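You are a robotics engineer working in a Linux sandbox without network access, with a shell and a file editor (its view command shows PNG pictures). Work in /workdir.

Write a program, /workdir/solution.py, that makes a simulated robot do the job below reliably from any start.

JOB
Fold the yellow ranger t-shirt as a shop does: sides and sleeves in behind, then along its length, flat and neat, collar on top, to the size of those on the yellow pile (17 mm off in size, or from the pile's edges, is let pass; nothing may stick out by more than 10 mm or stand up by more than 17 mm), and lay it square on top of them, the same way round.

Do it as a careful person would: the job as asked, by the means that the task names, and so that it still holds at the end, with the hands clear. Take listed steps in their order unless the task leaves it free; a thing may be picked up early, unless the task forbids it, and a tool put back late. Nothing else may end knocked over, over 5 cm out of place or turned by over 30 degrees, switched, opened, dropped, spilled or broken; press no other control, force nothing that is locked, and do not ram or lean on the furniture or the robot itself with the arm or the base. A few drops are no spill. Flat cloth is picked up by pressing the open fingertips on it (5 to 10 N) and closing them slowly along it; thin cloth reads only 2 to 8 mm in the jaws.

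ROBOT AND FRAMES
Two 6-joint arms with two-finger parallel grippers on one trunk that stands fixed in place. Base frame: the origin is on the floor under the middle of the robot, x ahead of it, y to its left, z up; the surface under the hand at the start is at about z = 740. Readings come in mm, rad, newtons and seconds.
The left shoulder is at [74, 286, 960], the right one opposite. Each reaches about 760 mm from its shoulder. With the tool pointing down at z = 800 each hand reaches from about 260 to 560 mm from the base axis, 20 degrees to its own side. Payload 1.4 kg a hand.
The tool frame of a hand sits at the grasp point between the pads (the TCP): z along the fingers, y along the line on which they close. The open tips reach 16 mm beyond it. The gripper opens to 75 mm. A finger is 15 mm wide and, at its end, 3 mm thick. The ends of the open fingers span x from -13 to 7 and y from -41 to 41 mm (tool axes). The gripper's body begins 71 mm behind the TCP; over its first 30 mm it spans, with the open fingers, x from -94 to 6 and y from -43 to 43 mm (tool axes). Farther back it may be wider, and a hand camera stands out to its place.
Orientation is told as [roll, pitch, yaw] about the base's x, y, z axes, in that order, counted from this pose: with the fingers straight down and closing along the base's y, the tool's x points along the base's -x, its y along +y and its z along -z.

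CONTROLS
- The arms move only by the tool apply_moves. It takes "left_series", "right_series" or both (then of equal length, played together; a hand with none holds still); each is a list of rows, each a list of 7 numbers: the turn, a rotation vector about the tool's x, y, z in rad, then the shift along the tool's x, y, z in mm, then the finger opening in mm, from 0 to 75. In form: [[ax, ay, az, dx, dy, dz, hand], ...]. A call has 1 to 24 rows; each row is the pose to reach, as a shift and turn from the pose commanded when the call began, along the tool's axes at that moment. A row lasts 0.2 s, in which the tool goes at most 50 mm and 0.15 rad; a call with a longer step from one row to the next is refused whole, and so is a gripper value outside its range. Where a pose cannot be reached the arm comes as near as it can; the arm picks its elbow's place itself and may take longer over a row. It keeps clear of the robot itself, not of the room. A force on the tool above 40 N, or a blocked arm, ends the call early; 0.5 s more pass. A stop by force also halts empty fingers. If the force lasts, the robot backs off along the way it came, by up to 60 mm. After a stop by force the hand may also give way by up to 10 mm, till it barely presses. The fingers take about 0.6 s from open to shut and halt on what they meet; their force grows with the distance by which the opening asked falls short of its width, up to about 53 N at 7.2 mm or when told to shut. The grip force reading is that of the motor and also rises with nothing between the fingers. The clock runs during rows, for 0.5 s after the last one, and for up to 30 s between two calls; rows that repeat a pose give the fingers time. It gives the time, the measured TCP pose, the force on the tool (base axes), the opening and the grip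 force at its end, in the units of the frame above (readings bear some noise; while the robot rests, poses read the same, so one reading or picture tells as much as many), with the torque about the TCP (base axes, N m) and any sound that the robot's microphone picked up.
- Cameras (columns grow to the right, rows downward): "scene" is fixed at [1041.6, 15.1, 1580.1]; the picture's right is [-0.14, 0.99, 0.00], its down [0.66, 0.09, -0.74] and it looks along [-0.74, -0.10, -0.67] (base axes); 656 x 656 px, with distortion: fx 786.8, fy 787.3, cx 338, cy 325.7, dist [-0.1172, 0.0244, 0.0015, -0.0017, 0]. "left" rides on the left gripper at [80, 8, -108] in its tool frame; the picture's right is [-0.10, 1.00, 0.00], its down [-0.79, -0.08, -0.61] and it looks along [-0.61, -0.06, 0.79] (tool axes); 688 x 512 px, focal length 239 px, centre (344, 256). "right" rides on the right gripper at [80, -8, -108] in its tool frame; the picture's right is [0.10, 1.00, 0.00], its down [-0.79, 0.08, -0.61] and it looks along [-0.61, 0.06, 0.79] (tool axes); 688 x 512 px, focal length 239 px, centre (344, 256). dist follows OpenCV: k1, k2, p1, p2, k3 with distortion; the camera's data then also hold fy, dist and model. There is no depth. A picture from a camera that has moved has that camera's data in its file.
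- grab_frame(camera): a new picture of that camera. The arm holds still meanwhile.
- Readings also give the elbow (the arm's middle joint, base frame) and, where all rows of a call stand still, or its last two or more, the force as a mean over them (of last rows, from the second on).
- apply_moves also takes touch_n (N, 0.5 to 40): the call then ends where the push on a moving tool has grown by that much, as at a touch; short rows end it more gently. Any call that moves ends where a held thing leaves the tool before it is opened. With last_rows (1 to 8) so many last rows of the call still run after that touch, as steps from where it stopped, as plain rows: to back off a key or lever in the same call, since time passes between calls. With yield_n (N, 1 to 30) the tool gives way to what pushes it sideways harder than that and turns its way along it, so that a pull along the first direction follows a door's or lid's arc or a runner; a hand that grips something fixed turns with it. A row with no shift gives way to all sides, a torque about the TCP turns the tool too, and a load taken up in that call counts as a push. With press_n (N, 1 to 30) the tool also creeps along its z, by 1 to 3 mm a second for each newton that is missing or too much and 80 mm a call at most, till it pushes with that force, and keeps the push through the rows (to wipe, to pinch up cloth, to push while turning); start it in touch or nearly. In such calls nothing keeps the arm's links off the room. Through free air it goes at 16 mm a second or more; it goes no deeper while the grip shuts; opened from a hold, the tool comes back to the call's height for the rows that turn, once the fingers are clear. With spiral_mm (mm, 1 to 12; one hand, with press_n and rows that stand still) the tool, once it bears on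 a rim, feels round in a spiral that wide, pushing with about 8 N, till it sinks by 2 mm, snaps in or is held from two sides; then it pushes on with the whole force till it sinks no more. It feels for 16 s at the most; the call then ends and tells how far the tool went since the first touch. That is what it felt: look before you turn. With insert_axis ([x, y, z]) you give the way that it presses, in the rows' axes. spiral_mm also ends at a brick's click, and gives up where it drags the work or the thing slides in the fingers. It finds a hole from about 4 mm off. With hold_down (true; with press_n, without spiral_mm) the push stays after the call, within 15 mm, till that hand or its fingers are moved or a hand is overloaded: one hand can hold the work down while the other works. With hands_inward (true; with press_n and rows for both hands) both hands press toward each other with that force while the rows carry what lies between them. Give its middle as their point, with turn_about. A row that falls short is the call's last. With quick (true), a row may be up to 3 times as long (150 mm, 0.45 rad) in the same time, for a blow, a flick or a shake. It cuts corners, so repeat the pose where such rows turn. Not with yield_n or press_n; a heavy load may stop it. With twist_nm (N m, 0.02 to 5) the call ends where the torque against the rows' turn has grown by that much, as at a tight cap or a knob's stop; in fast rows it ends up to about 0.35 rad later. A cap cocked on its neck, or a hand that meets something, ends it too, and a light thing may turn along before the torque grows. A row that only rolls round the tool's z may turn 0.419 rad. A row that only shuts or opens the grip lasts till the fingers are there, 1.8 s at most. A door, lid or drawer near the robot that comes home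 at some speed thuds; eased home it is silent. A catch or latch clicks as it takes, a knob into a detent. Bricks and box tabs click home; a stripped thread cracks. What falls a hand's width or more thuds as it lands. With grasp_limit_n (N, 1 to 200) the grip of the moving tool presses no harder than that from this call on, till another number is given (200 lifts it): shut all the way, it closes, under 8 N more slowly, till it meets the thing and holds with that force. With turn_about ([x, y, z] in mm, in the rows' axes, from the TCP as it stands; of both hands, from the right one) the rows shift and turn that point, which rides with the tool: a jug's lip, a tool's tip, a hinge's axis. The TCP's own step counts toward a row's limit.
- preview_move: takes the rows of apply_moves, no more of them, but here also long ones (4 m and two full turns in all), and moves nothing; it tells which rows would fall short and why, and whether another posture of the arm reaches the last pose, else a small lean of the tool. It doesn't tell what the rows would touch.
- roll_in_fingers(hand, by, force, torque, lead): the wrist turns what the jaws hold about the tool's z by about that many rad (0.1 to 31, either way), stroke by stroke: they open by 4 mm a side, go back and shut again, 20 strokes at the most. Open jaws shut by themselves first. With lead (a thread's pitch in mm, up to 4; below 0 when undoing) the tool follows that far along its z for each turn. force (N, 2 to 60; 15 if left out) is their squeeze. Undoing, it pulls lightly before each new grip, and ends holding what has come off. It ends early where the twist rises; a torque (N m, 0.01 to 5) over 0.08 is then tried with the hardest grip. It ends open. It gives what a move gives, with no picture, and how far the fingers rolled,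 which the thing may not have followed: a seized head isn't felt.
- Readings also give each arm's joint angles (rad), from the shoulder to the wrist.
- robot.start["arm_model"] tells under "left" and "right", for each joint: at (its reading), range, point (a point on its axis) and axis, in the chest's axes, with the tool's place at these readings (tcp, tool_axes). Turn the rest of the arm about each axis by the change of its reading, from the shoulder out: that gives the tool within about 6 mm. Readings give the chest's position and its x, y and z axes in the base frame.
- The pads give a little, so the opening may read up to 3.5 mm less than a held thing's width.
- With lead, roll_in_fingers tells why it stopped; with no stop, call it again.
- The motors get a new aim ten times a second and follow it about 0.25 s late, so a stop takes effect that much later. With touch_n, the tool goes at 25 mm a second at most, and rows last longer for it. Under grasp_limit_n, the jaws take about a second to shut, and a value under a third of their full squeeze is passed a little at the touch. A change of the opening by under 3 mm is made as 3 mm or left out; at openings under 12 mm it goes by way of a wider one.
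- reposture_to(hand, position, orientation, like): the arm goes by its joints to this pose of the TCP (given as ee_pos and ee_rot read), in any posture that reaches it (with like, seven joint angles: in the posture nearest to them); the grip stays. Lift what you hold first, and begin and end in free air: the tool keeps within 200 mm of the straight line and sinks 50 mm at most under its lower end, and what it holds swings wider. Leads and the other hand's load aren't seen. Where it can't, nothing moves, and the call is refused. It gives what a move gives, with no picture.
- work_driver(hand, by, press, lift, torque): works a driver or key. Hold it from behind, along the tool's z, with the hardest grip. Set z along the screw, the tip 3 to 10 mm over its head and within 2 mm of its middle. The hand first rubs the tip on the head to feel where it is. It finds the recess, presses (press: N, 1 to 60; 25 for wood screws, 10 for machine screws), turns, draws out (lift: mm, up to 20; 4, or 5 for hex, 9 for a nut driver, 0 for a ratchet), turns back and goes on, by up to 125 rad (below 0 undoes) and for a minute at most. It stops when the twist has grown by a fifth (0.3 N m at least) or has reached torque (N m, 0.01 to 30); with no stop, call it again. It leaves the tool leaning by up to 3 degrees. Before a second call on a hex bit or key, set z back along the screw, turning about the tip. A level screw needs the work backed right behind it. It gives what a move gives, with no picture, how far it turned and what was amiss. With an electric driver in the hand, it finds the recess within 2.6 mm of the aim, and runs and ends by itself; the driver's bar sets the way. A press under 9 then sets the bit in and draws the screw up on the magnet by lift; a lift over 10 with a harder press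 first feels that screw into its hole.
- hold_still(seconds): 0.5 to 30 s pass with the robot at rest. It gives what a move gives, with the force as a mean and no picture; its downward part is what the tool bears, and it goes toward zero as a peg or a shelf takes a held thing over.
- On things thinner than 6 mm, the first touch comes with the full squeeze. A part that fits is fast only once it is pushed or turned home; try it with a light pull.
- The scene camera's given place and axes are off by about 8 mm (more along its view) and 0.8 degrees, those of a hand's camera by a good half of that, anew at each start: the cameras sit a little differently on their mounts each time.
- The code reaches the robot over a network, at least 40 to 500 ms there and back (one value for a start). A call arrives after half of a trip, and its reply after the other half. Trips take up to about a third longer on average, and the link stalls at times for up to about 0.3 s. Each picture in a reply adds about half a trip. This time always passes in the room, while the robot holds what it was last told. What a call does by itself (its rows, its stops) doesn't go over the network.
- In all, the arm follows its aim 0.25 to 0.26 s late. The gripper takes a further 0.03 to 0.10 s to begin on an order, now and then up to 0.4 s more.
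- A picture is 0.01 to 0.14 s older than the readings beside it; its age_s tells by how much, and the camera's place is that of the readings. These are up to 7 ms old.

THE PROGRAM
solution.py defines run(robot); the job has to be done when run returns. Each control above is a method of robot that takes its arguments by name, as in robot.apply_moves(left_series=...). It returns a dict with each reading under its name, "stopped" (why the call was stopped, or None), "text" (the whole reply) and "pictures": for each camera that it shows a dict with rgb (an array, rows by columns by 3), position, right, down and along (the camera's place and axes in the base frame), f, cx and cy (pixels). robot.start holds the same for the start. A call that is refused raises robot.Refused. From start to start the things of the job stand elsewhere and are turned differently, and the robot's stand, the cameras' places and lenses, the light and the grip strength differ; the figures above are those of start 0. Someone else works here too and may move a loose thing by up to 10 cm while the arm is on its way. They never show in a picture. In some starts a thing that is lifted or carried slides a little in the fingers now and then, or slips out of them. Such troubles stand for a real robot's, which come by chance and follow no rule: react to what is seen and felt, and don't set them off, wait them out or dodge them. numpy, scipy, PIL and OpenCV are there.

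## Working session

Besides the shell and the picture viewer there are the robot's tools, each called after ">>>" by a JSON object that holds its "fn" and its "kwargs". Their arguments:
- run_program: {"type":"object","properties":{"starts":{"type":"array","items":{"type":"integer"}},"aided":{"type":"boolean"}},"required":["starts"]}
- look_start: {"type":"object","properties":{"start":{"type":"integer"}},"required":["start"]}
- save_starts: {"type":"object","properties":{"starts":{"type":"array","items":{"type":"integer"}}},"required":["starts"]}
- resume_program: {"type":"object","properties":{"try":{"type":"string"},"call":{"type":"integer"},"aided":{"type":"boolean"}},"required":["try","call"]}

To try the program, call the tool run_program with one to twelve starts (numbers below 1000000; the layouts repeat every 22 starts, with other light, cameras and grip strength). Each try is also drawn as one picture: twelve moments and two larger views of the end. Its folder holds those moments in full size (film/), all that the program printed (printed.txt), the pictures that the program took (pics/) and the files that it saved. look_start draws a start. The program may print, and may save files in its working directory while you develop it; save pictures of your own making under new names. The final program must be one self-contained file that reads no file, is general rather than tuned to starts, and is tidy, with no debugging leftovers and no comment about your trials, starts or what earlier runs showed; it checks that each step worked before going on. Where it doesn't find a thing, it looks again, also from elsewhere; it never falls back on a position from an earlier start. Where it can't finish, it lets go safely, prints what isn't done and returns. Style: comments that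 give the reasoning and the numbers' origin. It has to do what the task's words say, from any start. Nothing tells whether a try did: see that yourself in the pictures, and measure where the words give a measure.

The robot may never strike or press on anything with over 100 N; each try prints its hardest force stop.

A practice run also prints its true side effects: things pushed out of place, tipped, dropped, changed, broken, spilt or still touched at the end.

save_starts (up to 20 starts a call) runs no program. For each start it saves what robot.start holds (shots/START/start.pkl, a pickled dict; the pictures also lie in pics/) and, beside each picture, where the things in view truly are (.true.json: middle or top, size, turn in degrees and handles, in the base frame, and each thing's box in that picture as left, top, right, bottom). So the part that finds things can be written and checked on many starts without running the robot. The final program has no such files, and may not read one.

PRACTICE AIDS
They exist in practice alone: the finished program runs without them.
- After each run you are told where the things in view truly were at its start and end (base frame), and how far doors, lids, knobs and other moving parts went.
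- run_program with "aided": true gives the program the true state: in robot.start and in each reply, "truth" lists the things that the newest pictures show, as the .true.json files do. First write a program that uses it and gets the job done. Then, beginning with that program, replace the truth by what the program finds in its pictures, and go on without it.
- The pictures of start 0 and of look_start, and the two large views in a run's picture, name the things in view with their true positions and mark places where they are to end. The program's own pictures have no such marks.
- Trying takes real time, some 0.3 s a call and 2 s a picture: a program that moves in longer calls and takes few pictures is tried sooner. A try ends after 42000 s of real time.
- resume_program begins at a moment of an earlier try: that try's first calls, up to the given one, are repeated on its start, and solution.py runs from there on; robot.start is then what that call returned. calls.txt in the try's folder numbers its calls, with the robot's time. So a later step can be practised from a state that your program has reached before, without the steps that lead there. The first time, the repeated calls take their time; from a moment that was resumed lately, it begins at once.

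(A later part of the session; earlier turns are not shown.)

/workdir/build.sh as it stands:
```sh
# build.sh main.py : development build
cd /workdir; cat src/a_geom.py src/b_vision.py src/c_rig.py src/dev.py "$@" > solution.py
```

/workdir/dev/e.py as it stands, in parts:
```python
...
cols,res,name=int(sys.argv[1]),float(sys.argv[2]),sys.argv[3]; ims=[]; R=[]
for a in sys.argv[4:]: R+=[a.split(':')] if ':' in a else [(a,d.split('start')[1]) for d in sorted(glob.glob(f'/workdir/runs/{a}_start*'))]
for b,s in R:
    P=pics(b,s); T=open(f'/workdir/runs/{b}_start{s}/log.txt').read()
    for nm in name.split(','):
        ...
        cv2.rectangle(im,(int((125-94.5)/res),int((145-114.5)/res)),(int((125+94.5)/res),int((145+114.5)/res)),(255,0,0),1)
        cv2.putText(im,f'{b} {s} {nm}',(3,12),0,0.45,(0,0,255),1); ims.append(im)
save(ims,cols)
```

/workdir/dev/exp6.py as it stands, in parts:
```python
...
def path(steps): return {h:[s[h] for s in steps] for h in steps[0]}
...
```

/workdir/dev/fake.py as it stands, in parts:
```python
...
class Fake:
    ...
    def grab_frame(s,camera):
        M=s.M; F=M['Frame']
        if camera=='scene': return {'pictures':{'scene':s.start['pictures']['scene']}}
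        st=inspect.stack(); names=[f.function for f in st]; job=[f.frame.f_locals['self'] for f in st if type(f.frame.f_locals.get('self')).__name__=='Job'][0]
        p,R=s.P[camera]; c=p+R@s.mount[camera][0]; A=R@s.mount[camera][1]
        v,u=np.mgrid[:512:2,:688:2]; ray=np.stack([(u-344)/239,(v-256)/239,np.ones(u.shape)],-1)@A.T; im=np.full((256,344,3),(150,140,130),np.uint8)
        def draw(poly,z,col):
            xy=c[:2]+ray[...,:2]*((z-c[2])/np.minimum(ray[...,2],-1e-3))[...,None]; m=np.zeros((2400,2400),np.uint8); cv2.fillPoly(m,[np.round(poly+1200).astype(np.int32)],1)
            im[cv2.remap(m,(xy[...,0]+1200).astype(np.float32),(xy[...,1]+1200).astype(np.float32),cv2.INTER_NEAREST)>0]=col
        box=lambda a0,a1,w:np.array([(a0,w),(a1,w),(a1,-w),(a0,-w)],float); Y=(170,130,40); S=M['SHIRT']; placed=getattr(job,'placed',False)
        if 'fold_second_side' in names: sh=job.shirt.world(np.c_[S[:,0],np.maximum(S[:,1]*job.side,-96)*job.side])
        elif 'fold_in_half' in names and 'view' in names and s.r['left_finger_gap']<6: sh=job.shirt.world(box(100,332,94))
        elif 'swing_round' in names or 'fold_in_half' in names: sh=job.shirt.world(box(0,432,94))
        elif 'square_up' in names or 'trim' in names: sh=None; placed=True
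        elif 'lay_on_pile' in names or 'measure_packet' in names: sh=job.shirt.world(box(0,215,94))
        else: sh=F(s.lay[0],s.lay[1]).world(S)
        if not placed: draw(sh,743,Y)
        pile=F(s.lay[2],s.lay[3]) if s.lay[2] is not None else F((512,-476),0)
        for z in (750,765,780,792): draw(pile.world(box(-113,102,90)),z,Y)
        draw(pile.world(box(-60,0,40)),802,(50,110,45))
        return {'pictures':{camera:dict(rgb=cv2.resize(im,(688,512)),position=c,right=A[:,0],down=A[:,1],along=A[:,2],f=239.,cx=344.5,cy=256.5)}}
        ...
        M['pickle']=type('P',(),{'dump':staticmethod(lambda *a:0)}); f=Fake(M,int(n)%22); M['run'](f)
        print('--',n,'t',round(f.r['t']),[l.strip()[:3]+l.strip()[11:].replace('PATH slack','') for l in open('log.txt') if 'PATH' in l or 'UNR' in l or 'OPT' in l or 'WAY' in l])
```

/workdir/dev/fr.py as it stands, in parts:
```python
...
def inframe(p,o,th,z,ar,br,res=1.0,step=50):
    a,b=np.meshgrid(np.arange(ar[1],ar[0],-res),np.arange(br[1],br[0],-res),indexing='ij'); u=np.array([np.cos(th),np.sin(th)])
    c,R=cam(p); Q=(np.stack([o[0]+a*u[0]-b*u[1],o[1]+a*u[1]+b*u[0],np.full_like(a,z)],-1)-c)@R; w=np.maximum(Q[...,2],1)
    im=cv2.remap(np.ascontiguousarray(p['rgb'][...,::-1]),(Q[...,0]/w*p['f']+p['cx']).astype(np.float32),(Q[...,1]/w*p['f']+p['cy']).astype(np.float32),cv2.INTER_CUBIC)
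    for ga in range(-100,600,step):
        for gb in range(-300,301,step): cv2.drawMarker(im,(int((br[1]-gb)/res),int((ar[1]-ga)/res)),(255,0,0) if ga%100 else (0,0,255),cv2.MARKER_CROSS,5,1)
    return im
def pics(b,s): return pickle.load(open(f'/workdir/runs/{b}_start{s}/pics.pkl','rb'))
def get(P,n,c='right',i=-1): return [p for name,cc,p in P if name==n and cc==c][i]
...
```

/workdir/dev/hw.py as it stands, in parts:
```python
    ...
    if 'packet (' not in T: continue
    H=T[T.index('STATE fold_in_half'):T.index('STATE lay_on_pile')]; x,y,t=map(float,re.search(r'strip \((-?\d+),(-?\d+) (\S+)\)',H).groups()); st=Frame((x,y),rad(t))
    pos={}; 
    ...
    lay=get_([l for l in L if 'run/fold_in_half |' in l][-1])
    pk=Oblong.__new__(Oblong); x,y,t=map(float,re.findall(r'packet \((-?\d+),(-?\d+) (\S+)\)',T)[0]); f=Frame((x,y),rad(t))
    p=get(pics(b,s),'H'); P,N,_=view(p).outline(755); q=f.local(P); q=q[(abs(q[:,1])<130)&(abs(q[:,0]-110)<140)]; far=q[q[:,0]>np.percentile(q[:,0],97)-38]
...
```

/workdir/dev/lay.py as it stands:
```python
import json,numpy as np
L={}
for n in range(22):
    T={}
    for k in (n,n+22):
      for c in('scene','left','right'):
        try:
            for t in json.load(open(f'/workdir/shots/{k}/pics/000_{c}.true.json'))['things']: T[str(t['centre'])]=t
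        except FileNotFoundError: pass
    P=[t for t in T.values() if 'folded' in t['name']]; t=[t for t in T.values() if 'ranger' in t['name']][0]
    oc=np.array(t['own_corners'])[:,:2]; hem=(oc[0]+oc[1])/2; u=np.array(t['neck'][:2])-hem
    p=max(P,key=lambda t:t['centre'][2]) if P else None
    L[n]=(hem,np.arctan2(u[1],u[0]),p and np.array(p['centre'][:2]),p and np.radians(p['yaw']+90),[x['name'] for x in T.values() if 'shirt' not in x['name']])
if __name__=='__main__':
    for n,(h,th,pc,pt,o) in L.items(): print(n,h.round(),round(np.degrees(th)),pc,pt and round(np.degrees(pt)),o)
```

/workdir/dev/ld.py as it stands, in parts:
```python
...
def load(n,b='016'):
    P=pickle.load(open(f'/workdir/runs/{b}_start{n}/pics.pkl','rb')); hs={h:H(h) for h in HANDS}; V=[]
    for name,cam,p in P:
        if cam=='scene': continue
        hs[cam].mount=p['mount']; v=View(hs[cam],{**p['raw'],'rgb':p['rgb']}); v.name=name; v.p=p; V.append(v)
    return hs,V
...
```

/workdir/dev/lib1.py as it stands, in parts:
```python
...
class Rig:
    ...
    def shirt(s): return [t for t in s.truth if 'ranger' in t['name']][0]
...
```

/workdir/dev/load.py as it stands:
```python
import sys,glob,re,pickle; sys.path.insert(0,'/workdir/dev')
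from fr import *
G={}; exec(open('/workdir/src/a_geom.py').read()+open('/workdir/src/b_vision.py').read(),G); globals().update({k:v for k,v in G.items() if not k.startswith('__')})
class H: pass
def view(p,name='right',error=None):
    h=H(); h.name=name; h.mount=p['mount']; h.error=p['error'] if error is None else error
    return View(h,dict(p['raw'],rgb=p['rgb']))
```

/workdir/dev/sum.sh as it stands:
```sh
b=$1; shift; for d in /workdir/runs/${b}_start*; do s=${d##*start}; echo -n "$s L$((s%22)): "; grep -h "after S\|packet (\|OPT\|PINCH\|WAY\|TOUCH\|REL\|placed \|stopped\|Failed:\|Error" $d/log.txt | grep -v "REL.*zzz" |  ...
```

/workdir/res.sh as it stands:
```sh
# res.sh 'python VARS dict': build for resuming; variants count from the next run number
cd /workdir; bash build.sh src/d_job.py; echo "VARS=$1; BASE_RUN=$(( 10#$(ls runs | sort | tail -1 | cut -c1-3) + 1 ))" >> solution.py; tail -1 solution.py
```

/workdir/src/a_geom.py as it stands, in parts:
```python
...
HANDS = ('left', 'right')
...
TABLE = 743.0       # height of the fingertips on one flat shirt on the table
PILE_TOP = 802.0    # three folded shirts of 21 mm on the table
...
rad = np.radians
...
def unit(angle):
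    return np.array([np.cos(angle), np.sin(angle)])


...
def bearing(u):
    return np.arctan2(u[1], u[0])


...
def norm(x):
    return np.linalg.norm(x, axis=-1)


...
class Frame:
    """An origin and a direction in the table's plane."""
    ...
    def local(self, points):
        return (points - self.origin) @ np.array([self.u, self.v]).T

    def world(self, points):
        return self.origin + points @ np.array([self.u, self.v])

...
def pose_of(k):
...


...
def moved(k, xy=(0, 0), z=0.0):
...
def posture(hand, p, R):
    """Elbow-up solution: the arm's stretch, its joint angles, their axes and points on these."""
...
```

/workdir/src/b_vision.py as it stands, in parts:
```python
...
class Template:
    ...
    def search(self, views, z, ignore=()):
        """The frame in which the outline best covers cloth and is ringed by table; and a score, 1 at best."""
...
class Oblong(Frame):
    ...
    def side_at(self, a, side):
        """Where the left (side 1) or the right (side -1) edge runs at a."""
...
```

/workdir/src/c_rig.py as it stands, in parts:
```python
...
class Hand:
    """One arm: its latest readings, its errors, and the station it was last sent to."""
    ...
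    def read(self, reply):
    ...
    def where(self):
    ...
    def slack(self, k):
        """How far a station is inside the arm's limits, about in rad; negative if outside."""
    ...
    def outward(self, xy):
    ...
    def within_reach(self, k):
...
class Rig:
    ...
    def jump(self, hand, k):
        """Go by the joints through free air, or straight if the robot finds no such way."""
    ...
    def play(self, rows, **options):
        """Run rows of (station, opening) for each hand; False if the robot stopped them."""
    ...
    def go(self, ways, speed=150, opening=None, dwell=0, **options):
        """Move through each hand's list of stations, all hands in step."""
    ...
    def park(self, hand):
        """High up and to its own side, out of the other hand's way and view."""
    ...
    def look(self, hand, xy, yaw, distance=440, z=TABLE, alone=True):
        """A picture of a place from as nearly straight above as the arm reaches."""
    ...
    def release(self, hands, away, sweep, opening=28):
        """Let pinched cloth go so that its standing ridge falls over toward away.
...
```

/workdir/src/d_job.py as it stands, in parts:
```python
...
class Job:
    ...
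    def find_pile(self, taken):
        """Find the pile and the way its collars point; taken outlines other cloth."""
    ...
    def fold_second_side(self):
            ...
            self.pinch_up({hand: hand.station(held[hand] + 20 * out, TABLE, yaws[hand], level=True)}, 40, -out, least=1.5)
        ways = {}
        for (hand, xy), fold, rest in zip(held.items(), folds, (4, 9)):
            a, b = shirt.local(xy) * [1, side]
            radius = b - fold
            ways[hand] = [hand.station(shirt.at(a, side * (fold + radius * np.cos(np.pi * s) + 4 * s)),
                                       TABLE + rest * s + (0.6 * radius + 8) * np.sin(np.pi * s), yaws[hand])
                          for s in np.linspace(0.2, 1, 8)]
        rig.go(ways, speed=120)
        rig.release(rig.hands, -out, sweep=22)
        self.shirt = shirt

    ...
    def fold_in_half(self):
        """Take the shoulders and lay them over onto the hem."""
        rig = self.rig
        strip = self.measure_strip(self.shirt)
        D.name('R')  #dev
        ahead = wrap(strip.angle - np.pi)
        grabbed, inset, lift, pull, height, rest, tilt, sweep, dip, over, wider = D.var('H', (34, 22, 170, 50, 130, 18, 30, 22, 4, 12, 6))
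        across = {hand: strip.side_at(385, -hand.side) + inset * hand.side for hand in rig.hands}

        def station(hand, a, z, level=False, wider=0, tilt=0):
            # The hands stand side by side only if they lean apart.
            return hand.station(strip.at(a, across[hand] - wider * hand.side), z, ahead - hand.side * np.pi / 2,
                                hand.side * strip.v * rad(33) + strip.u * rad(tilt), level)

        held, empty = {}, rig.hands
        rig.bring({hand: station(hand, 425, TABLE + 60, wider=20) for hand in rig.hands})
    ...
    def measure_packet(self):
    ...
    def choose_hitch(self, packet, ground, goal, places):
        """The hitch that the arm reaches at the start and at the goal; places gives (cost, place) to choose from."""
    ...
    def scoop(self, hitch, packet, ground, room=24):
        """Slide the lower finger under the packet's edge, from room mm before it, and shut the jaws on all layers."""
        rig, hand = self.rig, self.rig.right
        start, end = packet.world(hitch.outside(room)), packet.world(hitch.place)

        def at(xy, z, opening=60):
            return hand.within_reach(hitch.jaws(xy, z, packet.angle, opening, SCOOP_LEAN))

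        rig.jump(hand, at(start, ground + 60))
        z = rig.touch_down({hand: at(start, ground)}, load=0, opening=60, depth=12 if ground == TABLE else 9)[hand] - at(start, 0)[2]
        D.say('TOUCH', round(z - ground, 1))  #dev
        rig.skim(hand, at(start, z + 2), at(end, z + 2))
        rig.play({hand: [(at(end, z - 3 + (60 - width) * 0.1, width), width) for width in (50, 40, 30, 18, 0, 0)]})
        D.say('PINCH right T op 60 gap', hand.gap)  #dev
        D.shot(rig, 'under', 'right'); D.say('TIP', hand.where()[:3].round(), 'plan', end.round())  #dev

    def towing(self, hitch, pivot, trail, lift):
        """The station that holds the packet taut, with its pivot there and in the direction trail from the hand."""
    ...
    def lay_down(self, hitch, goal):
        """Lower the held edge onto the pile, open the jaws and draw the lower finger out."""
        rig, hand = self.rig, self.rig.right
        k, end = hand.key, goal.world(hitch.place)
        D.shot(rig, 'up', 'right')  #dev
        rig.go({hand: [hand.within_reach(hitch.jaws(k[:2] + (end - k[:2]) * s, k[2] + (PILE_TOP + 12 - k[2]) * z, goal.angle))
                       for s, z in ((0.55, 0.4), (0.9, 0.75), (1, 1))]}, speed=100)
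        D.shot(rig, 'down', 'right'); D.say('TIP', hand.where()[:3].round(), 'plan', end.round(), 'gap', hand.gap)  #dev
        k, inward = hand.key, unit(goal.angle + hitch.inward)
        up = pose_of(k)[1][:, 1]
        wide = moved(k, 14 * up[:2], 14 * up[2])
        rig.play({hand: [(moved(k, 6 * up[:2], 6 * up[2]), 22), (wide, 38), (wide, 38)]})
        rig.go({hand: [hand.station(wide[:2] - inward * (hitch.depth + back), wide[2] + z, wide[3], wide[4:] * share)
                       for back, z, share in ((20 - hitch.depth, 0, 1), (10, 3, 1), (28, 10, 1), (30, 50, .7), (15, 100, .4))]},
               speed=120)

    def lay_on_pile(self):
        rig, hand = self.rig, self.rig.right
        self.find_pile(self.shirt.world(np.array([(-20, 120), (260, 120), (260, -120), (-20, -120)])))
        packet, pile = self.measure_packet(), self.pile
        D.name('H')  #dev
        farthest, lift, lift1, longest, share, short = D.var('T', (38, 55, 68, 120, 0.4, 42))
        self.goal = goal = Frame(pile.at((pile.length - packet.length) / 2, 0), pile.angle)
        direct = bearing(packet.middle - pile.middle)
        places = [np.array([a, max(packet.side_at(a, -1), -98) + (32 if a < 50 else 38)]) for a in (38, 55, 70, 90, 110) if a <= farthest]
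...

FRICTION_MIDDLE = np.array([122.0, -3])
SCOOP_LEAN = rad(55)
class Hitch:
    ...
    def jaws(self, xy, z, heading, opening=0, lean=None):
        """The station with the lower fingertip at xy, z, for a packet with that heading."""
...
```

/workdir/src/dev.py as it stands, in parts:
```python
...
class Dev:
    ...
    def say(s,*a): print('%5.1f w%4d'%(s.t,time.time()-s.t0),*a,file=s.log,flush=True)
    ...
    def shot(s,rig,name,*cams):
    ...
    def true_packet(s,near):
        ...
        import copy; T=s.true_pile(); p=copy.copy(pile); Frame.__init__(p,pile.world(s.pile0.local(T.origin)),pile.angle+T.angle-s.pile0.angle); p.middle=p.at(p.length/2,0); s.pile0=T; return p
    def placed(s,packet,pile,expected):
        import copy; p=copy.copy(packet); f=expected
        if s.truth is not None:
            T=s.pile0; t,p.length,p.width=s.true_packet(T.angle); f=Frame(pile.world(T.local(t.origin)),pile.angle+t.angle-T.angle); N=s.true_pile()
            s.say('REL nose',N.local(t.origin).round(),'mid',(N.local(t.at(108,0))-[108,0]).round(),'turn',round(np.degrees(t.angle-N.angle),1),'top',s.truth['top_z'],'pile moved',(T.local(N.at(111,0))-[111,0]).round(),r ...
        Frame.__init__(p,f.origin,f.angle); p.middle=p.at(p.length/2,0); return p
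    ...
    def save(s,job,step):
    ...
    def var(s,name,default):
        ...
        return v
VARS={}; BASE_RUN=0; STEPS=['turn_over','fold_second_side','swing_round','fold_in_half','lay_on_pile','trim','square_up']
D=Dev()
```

```bash
cd /workdir; cat > dev/s.py <<'E'
from load import *
# s.py cols res name batch[:start].. : strip pictures in the measured strip frame
cols,res,name=int(sys.argv[1]),float(sys.argv[2]),sys.argv[3]; ims=[]; R=[]
for a in sys.argv[4:]: R+=[a.split(':')] if ':' in a else [(a,d.split('start')[1]) for d in sorted(glob.glob(f'/workdir/runs/{a}_start*'))]
for b,s in R:
    P=pics(b,s); T=open(f'/workdir/runs/{b}_start{s}/log.txt').read(); S=re.findall(r'strip \((-?\d+),(-?\d+) (\S+)\)',T)
    for nm in name.split(','):
        try:
            p=get(P,nm)
            if nm=='H': x,y,t=map(float,re.findall(r'packet \((-?\d+),(-?\d+) (\S+)\)',T)[0]); im=inframe(p,(x,y),rad(t),755,(-15,245),(-120,120),res,1000)
            else: x,y,t=map(float,S[nm=='R']); im=inframe(p,(x,y),rad(t),748,(-15,465),(-120,120),res,1000)[:,::-1].copy()
        except IndexError: continue
        cv2.putText(im,f'{s} {nm}',(3,12),0,0.45,(0,0,255),1); ims.append(im)
save(ims,cols)
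E
cd dev; python s.py 9 1.5 B,R,H 026:3847 026:4043 027:4111 026:3872 026:3953 026:3989 027:4136 027:4093 027:4125
```

```text
(no output)
```

View /workdir/dev/m.png

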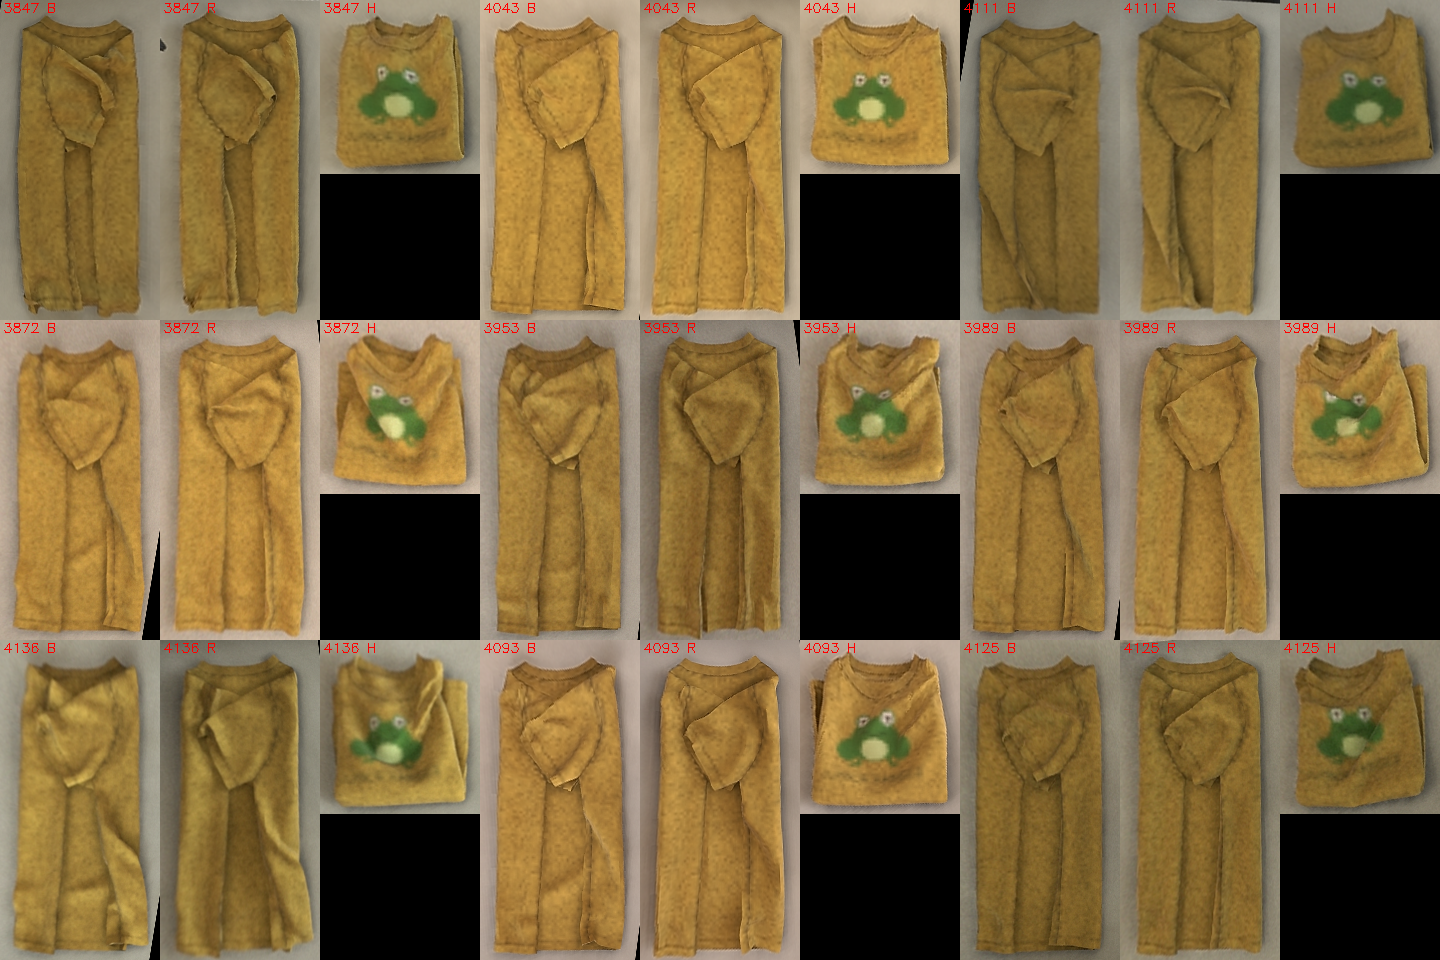

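```bash
cd /workdir; cat > /tmp/b.py <<'E'
import sys,pickle; sys.path.insert(0,'/workdir/dev')
G={}; exec(''.join(open('/workdir/src/%s.py'%f).read() for f in('a_geom','b_vision','c_rig')),G); globals().update({k:v for k,v in G.items() if not k.startswith('__')})
st=pickle.load(open('/workdir/shots/0/start.pkl','rb'))
for yc in (-35,35):
  for x in (520,540,560,580,600):
    o=[]
    for n in HANDS:
        h=Hand(n,st); k=h.station((x,yc+75*h.side),761,-h.side*np.pi/2,np.array([-rad(30),-h.side*rad(33)])); y=pose_of(k)[1][:,1]
        o.append('%s lean %s jaw tilt %.0f az %.0f stretch %.0f'%(n,np.degrees(k[4:]).round(),np.degrees(np.arcsin(y[2]*np.sign(y[0]))),np.degrees(np.arctan(y[1]/y[0])),posture(n,*pose_of(k))[0]))
    print(yc,x,' | '.join(o))
E
python /tmp/b.py; grep -h "drawn\|packet (" runs/027*/log.txt | sed -E 's/^ *[0-9.]+ w *[0-9]+ //; s/(\.[0-9])[0-9]+/\1/g' | paste - - | head -12
```

```text
-35 520 left lean [-10. -44.] jaw tilt -9 az -4 stretch 492 | right lean [-13.  40.] jaw tilt -12 az 4 stretch 501
-35 540 left lean [ -8. -45.] jaw tilt -7 az -3 stretch 501 | right lean [-9. 41.] jaw tilt -8 az 3 stretch 500
-35 560 left lean [ -4. -47.] jaw tilt -3 az -1 stretch 499 | right lean [-4. 43.] jaw tilt -4 az 2 stretch 498
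-35 580 left lean [  1. -48.] jaw tilt 1 az 0 stretch 497 | right lean [ 0. 44.] jaw tilt 0 az -0 stretch 496
-35 600 left lean [  5. -50.] jaw tilt 4 az 2 stretch 495 | right lean [ 5. 45.] jaw tilt 4 az -2 stretch 495
35 520 left lean [-13. -40.] jaw tilt -12 az -4 stretch 501 | right lean [-10.  44.] jaw tilt -9 az 4 stretch 492
35 540 left lean [ -9. -41.] jaw tilt -8 az -3 stretch 500 | right lean [-8. 45.] jaw tilt -7 az 3 stretch 501
35 560 left lean [ -4. -43.] jaw tilt -4 az -2 stretch 498 | right lean [-4. 47.] jaw tilt -3 az 1 stretch 499
35 580 left lean [  0. -44.] jaw tilt 0 az 0 stretch 496 | right lean [ 1. 48.] jaw tilt 1 az -0 stretch 497
35 600 left lean [  5. -45.] jaw tilt 4 az 2 stretch 495 | right lean [ 5. 50.] jaw tilt 4 az -2 stretch 495
drawn [-48.4, -47.1]	packet (371,-49 4.6) 214 x 199
drawn [-50.0, -48.8]	packet (383,-33 -0.5) 219 x 198
drawn [-55.9, -46.6]	packet (382,70 -10.2) 201 x 191
drawn [-43.1, -42.0]	packet (376,-40 -2.9) 213 x 197
drawn [-41.8, -46.5]	packet (389,-4 6.6) 212 x 191
drawn [-54.4, -48.1]	packet (385,-52 7.5) 212 x 196
drawn [-54.7, -49.9]	packet (366,-29 -0.5) 199 x 189
drawn [-52.3, -45.5]	packet (387,-55 7.0) 207 x 199
drawn [-46.4, -43.3]	packet (384,56 -6.6) 214 x 196
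drawn [-45.6, -42.7]	packet (371,66 -6.4) 211 x 191
drawn [-59.0, -54.7]	packet (364,68 -8.6) 203 x 206
```

```bash
cd /workdir/dev; cat > S.py <<'E'
from load import *
cols,res=int(sys.argv[1]),float(sys.argv[2]); ims=[]; R=[]
for a in sys.argv[3:]: R+=[a.split(':')] if ':' in a else [(a,d.split('start')[1]) for d in sorted(glob.glob(f'/workdir/runs/{a}_start*'))]
for b,s in R:
    T=open(f'/workdir/runs/{b}_start{s}/log.txt').read(); m=re.search(r'after S \((-?\d+),(-?\d+) (\S+)\) seen (....)',T)
    if not m: continue
    x,y,t,seen=map(float,m.groups()); im=inframe(get(pics(b,s),'S'),(x,y),rad(t),745,(-25,470),(-280,130) if t<0 else (-130,280),res,1000)
    if t<0: im=im[:,::-1].copy()
    cv2.putText(im,f'{s} {"+" if t>0 else "-"} {seen}',(3,12),0,0.45,(0,0,255),1); ims.append(im)
save(ims,cols)
E
python S.py 8 2.4 026 027
```

```text
(no output)
```

View /workdir/dev/m.png

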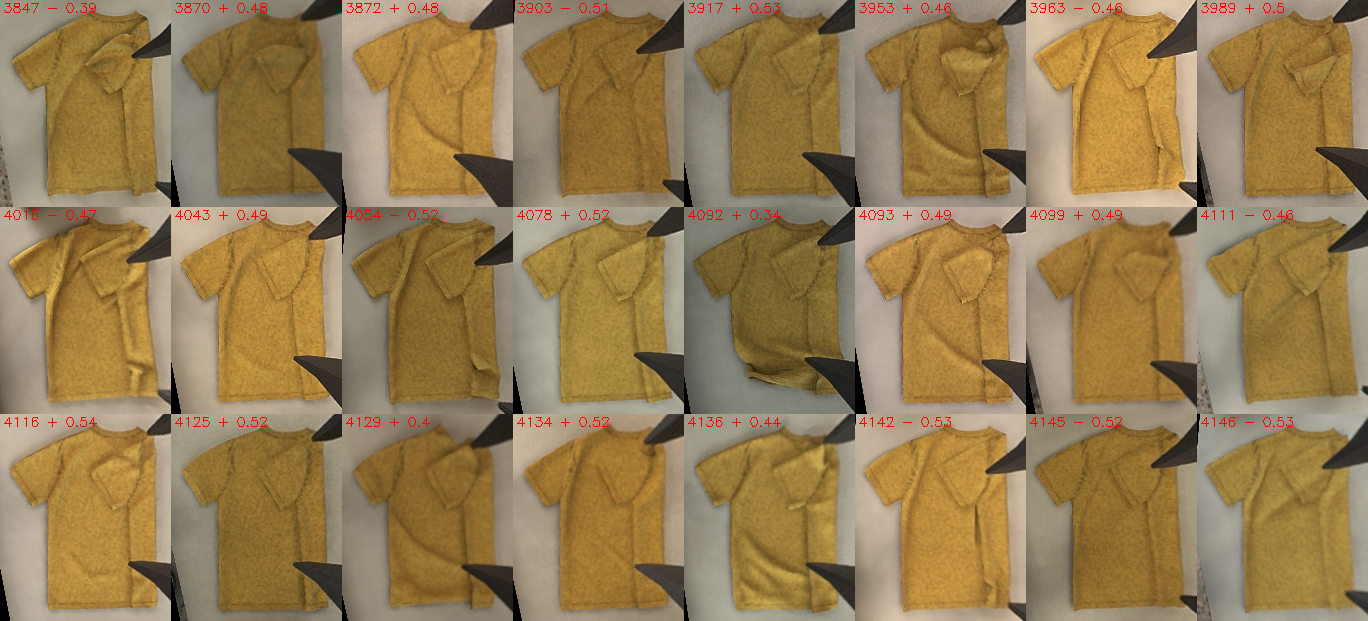

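```bash
cd /workdir; cp src/d_job.py src/d_job_027.py; python - <<'E'
s=open('src/d_job.py').read()
i=s.index("    def lay_on_pile(self):"); j=s.index("FRICTION_MIDDLE = np")
new='''    def watch(self, name):
        rig, hand, pile = self.rig, self.rig.left, self.pile
        if name == 'bare':
            sight, options = np.array([-np.sin(rad(11)), 0, np.cos(rad(11))]), []
            for distance, tilt, swing, roll in product(range(400, 800, 30), np.arange(0.1, 1.1, 0.05), rad([0, 15]), rad([-100, 100])):
                way = bearing(hand.outward(pile.middle)) - swing
                k = np.r_[0, 0, 0, way + roll, tilt * unit(way) - rad(11) * unit(way + roll)]
                p, R = pose_of(k)
                k[:3] = np.r_[pile.middle, PILE_TOP] - distance * R @ sight - R @ hand.mount[0] - p
                if hand.slack(k) > 0.02:
                    options.append((tilt + distance / 1500 - swing * 0.1, k, tilt, distance))
            _, self.lookout, tilt, distance = min(options, key=lambda o: o[0])
            D.say('LOOKOUT', self.lookout[:3].round(), np.degrees(self.lookout[3:]).round(), round(np.degrees(tilt)), distance)
            rig.park(rig.right)
        if norm((hand.key - self.lookout)[:3]) > 5:
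            rig.jump(hand, self.lookout)
        if hand.opening < 75:
            rig.play({hand: [(hand.key, 75.0)] * 2})
        D.shot(rig, name, 'left')
        D.pics[-1][2].update(pile=dict(pile.__dict__), packet=dict(self.packet.__dict__), tip=rig.right.where()); D.name(name)

    def lay_on_pile(self):
        rig, hand = self.rig, self.rig.right
        self.find_pile(self.shirt.world(np.array([(-20, 120), (260, 120), (260, -120), (-20, -120)])))
        self.packet = packet = self.measure_packet(); pile = self.pile
        D.name('H')  #dev
        self.watch('bare'); rig.park(rig.left)
        lift, lift1, longest, share, straight = D.var('T', (58, 75, 20, 1, 25))
        self.expected = self.goal = goal = Frame(pile.at((pile.length - packet.length) / 2, 0), pile.angle)
        hitch = self.choose_hitch(packet, TABLE, goal, [(0, np.array([38, max(packet.side_at(38, -1), -98) + 32]))])
        self.scoop(hitch, packet, TABLE)
        start, end, final = packet.world(hitch.pivot), goal.world(hitch.pivot), goal.angle + hitch.off
        bend = end + straight * unit(final)
        entry = final + share * (bearing(start - bend) - final)
        s = np.linspace(0, 1, 13)[:, None]
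        for lead in range(longest, 19, -20):
            corner = bend + unit(entry) * min(lead, 0.55 * norm(start - bend))
            route = (1 - s)**2 * start + 2 * s * (1 - s) * corner + s**2 * bend
            trails = bearing(((1 - s) * (start - corner) + s * (corner - bend)).T)
            path = self.swing(hitch, start, packet.angle + hitch.off, trails[0], lift)
            path += [self.towing(hitch, pivot, trail, np.interp(norm(pivot - bend), (0, 100), (lift1, lift))) for pivot, trail in zip(route[1:], trails[1:])]
            rest = self.swing(hitch, bend, entry, final, lift1) + [self.towing(hitch, end, final, lift1)]
            if min(map(hand.slack, path + rest)) > -0.02 and max(norm(k[4:]) for k in path + rest) < rad(55):
                break
        D.say('WAY', lead, 'turn', np.degrees([trails[0] - packet.angle - hitch.off, entry - trails[0], final - entry]).round(), 'lean', round(np.degrees(max(norm(k[4:]) for k in path))))
        path = [hand.within_reach(hitch.jaws(packet.world(hitch.place), TABLE + 25, packet.angle, 0, SCOOP_LEAN))] + path
        rig.go({hand: path}, speed=120)
        D.shot(rig, 'probe', 'right'); D.placed(packet, pile, goal, entry - hitch.off)
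        rig.go({hand: rest}, speed=120)
        self.watch('up'); D.placed(packet, pile, goal)
        self.lay_down(hitch, goal)

    def measure_placed(self, name):
        pile, z, hand = self.pile, PILE_TOP + 14, self.rig.right
        self.rig.look(hand, pile.middle, pile.angle + rad(75), 370, z)
        D.pics[-1][2].update(pile=dict(pile.__dict__), packet=dict(self.packet.__dict__)); D.name(name)
        placed = D.placed(self.packet, pile, self.expected)
        D.say('placed', name, 'nose', self.goal.local(placed.origin).round(), 'turn', np.degrees(placed.angle - pile.angle).round(1), 'size', round(placed.length), round(placed.width))
        return placed

    def square_up(self):
        rig, hand, pile = self.rig, self.rig.right, self.pile
        placed = self.measure_placed('one')
        spots = [(a, -78) for a in (150, 85, 25)] + [(a, 78) for a in (25, 85, 150)]
        stations = [moved(hand.station(placed.at(a, b), PILE_TOP + 62, pile.angle), z=-60) for a, b in spots]
        rig.jump(hand, moved(stations[0], z=60))
        rig.go({hand: [moved(k, z=z) for k in stations for z in (50, 20, -4, 20, 50)]}, opening=14, speed=120)
        self.measure_placed('end')


'''
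s=s[:i]+new+s[j:]
s=s.replace("        D.shot(rig, 'up', 'right')  #dev\n","").replace("D.shot(rig, 'down', 'right'); D.say('TIP'","self.watch('down'); D.say('TIP'")
s=s.replace("        D.shot(rig, 'under', 'right'); D.say('TIP'","        D.say('TIP'")
s=s.replace("across = {hand: strip.side_at(385, -hand.side) + inset * hand.side for hand in rig.hands}","across = {hand: -hand.side * (np.clip(abs(strip.side_at(380, -hand.side)), strip.width / 2 - 8, 100) - inset) for hand in rig.hands}")
s=s.replace("""        rig.go(ways, speed=120)
        rig.release(rig.hands, -strip.u, sweep=sweep, opening=30)""","""        rig.go(ways, speed=120)
        D.shot(rig, 'laid', 'scene')  #dev
        rig.release(rig.hands, -strip.u, sweep=sweep, opening=30)""")
open('src/d_job.py','w').write(s)
s=open('src/dev.py').read()
s=s.replace("'lay_on_pile','trim','square_up']","'lay_on_pile','square_up']").replace("def placed(s,packet,pile,expected):","def placed(s,packet,pile,expected,near=None):").replace("s.true_packet(T.angle)","s.true_packet(T.angle if near is None else near)")
open('src/dev.py','w').write(s)
s=open('dev/fake.py').read()
s=s.replace("draw(pile.world(box(-60","draw(pile.world(box(-60").replace("box(100,332,94)","box(150,332,94)").replace("or 'WAY' in l]","or 'WAY' in l or 'LOOKOUT' in l]")
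open('dev/fake.py','w').write(s)
E
bash res.sh "{'T':[(58,72,20,1,25),(72,80,20,1,25),(60,72,60,0.7,25)],'H':[(32,16,170,85,130,18,10,22,4,12,12),(32,16,170,85,130,18,10,22,4,12,20)]}"; S="$((189*22+0)) $((189*22+7)) $((190*22+19)) $((190*22+2)) $((191*22+9)) $((191*22+11)) $((192*22+20)) $((192*22+4)) $((193*22+0)) $((193*22+15)) $((194*22+6)) $((194*22+14))"; echo $S;  timeout 550 python dev/fake.py $S 2>&1 | cut -c1-330
```

```text
VARS={'T':[(58,72,20,1,25),(72,80,20,1,25),(60,72,60,0.7,25)],'H':[(32,16,170,85,130,18,10,22,4,12,12),(32,16,170,85,130,18,10,22,4,12,20)]}; BASE_RUN=28
4158 4165 4199 4182 4211 4213 4244 4228 4246 4261 4274 4282
-- 4158 t 180 ['123 LOOKOUT [ 218. -332. 1020.] [-172.   26.  -45.] 49 490', '129 OPT [ 38. -60.] [34. 70.  0. 35.] 0.02', '142 WAY 20 turn [ 56.  -0. -82.] lean 45']
-- 4165 t 180 ['124 LOOKOUT [ 326. -287. 1015.] [-181.   17.  -40.] 40 430', '129 OPT [ 38. -60.] [34. 70.  0. 35.] 0.03', '143 WAY 20 turn [ 62.   0. -71.] lean 45']
-- 4199 t 184 ['38. r -0.1 s [ 696. -165.  782.] [-5. 36. -3.]', '125 LOOKOUT [ 324. -268. 1039.] [-161.   33.  -37.] 46 490', '131 OPT [ 38. -60.] [34. 60.  0. 45.] 0.04', '145 WAY 20 turn [ 63.   0. -99.] lean 45']
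-- 4182 t 180 ['123 LOOKOUT [ 275. -277. 1047.] [-185.   14.  -38.] 37 460', '129 OPT [ 38. -60.] [34. 60.  0. 45.] 0.04', '143 WAY 20 turn [ 47.   0. -76.] lean 45']
-- 4211 t 182 ['125 LOOKOUT [ 341. -284. 1013.] [-160.   33.  -36.] 46 460', '130 OPT [ 38. -61.] [34. 60. 15. 25.] 0.01', '144 WAY 60 turn [ 68. -23. -48.] lean 45']
-- 4213 t 178 ['123 LOOKOUT [ 292. -212. 1023.] [-179.   16.  -28.] 29 400', '129 OPT [ 38. -61.] [35. 70.  0. 45.] 0.02', '142 WAY 60 turn [ 61. -23. -45.] lean 45']
-- 4244 t 182 ['124 LOOKOUT [ 302. -279. 1061.] [-163.   32.  -40.] 49 550', '129 OPT [ 38. -60.] [34. 60.  0. 25.] -0.06', '144 WAY 20 turn [ 71.   0. -80.] lean 45']
-- 4228 t 177 ['123 LOOKOUT [ 234. -260. 1016.] [-187.   13.  -33.] 32 400', '129 OPT [ 38. -60.] [34. 70.  0. 45.] 0.02', '142 WAY 20 turn [ 45.   0. -43.] lean 45']
-- 4246 t 180 ['123 LOOKOUT [ 218. -332. 1020.] [-172.   26.  -45.] 49 490', '129 OPT [ 38. -60.] [34. 70.  0. 35.] 0.02', '142 WAY 20 turn [ 56.  -0. -82.] lean 45']
-- 4261 t 180 ['123 LOOKOUT [ 322. -387.  927.] [-186.   15.  -58.] 57 400', '129 OPT [ 38. -60.] [34. 10. 15. 35.] -0.16', '143 WAY 20 turn [ 59.   0. -36.] lean 45']
-- 4274 t 182 ['125 LOOKOUT [ 300. -273. 1000.] [-182.   16.  -37.] 37 400', '130 OPT [ 38. -60.] [34. 60.  0. 45.] 0.04', '144 WAY 60 turn [ 54. -27. -54.] lean 45']
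-- 4282 t 178 ['124 LOOKOUT [ 313. -182. 1037.] [-175.   17.  -21.] 23 400', '129 OPT [ 38. -60.] [34. 70.  0. 45.] 0.03', '143 WAY 60 turn [ 64. -18. -35.] lean 45']
```

```bash
cd /workdir; sed -i 's/box(150,332,94)/box(112,332,94)/' dev/fake.py; sed -i "s/rad(\[0, 15\]), rad(\[-100, 100\])/rad([0, 10, 20, 30]), rad([-100, 100])/; s/if hand.slack(k) > 0.02:/if hand.slack(k) > 0.02 and norm(k[:2] - BASE['right']) > 280 and k[2] > 1000:/" src/d_job.py; bash res.sh "{'T':[(58,72,20,1,25),(72,80,20,1,25),(60,72,60,0.7,25)],'H':[(32,16,170,85,130,18,10,22,4,12,12),(32,16,170,85,130,18,10,22,4,12,20)]}"; timeout 550 python dev/fake.py 4158 4165 4199 4182 4211 4213 4244 4228 4246 4261 4274 4282 2>&1 | cut -c1-330
```

```text
VARS={'T':[(58,72,20,1,25),(72,80,20,1,25),(60,72,60,0.7,25)],'H':[(32,16,170,85,130,18,10,22,4,12,12),(32,16,170,85,130,18,10,22,4,12,20)]}; BASE_RUN=28
-- 4158 t 182 ['124 LOOKOUT [ 350. -265. 1022.] [ 18.  -3. -57.] 54 520', '129 OPT [ 38. -60.] [34. 50.  0. 45.] 0.05', '144 WAY 20 turn [ 52.   0. -78.] lean 45']
-- 4165 t 181 ['124 LOOKOUT [ 363. -265. 1004.] [ 34.   9. -48.] 46 430', '130 OPT [ 38. -60.] [34. 50.  0. 45.] 0.05', '144 WAY 20 turn [ 58.   0. -65.] lean 45']
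-- 4199 t 184 ['38. r -0.1 s [ 696. -165.  782.] [-5. 36. -3.]', '126 LOOKOUT [ 367. -254. 1052.] [-171.   25.  -39.] 43 490', '131 OPT [ 38. -61.] [34. 40.  0. 45.] 0.06', '145 WAY 20 turn [ 59.  -0. -95.] lean 45']
-- 4182 t 181 ['124 LOOKOUT [ 348. -233. 1012.] [ 20.  -2. -52.] 49 460', '129 OPT [ 38. -60.] [34. 40.  0. 45.] 0.05', '143 WAY 20 turn [ 43.   0. -72.] lean 45']
-- 4211 t 182 ['125 LOOKOUT [ 379. -270. 1025.] [-170.   25.  -39.] 43 460', '131 OPT [ 38. -60.] [34. 40.  0. 45.] 0.06', '145 WAY 60 turn [ 64. -22. -45.] lean 46']
-- 4213 t 179 ['124 LOOKOUT [ 351. -182. 1016.] [ 36.   6. -37.] 34 400', '130 OPT [ 38. -60.] [34. 60.  0. 45.] 0.03', '144 WAY 60 turn [ 55. -21. -41.] lean 45']
-- 4244 t 182 ['124 LOOKOUT [ 369. -317. 1001.] [-173.   25.  -45.] 49 460', '130 OPT [ 38. -60.] [34. 50.  0. 45.] 0.05', '144 WAY 20 turn [ 67.   0. -76.] lean 45', '150  r -0.06 s [ 546. -635.  874.] [23. 33.  6.]']
-- 4228 t 179 ['124 LOOKOUT [ 306. -156. 1092.] [ 18.  -5. -43.] 40 520', '129 OPT [ 38. -60.] [34. 50.  0. 45.] 0.03', '144 WAY 20 turn [ 40.   0. -38.] lean 45']
-- 4246 t 182 ['124 LOOKOUT [ 350. -265. 1022.] [ 18.  -3. -57.] 54 520', '129 OPT [ 38. -60.] [34. 50.  0. 45.] 0.05', '144 WAY 20 turn [ 52.   0. -78.] lean 45']
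-- 4261 t 180 ['124 LOOKOUT [ 363. -227. 1075.] [ 19.  -1. -57.] 54 610', '130 OPT [ 38. -60.] [34. 10. 15. 25.] -0.12', '144 WAY 20 turn [ 55.   0. -32.] lean 45']
-- 4274 t 182 ['125 LOOKOUT [ 346. -241. 1023.] [ 33.   6. -43.] 40 430', '131 OPT [ 38. -60.] [34. 40.  0. 45.] 0.06', '145 WAY 60 turn [ 49. -25. -51.] lean 45']
-- 4282 t 179 ['124 LOOKOUT [ 376. -146. 1031.] [ 40.   6. -32.] 29 400', '130 OPT [ 38. -61.] [34. 50.  0. 45.] 0.03', '144 WAY 60 turn [ 57. -16. -31.] lean 45']
```

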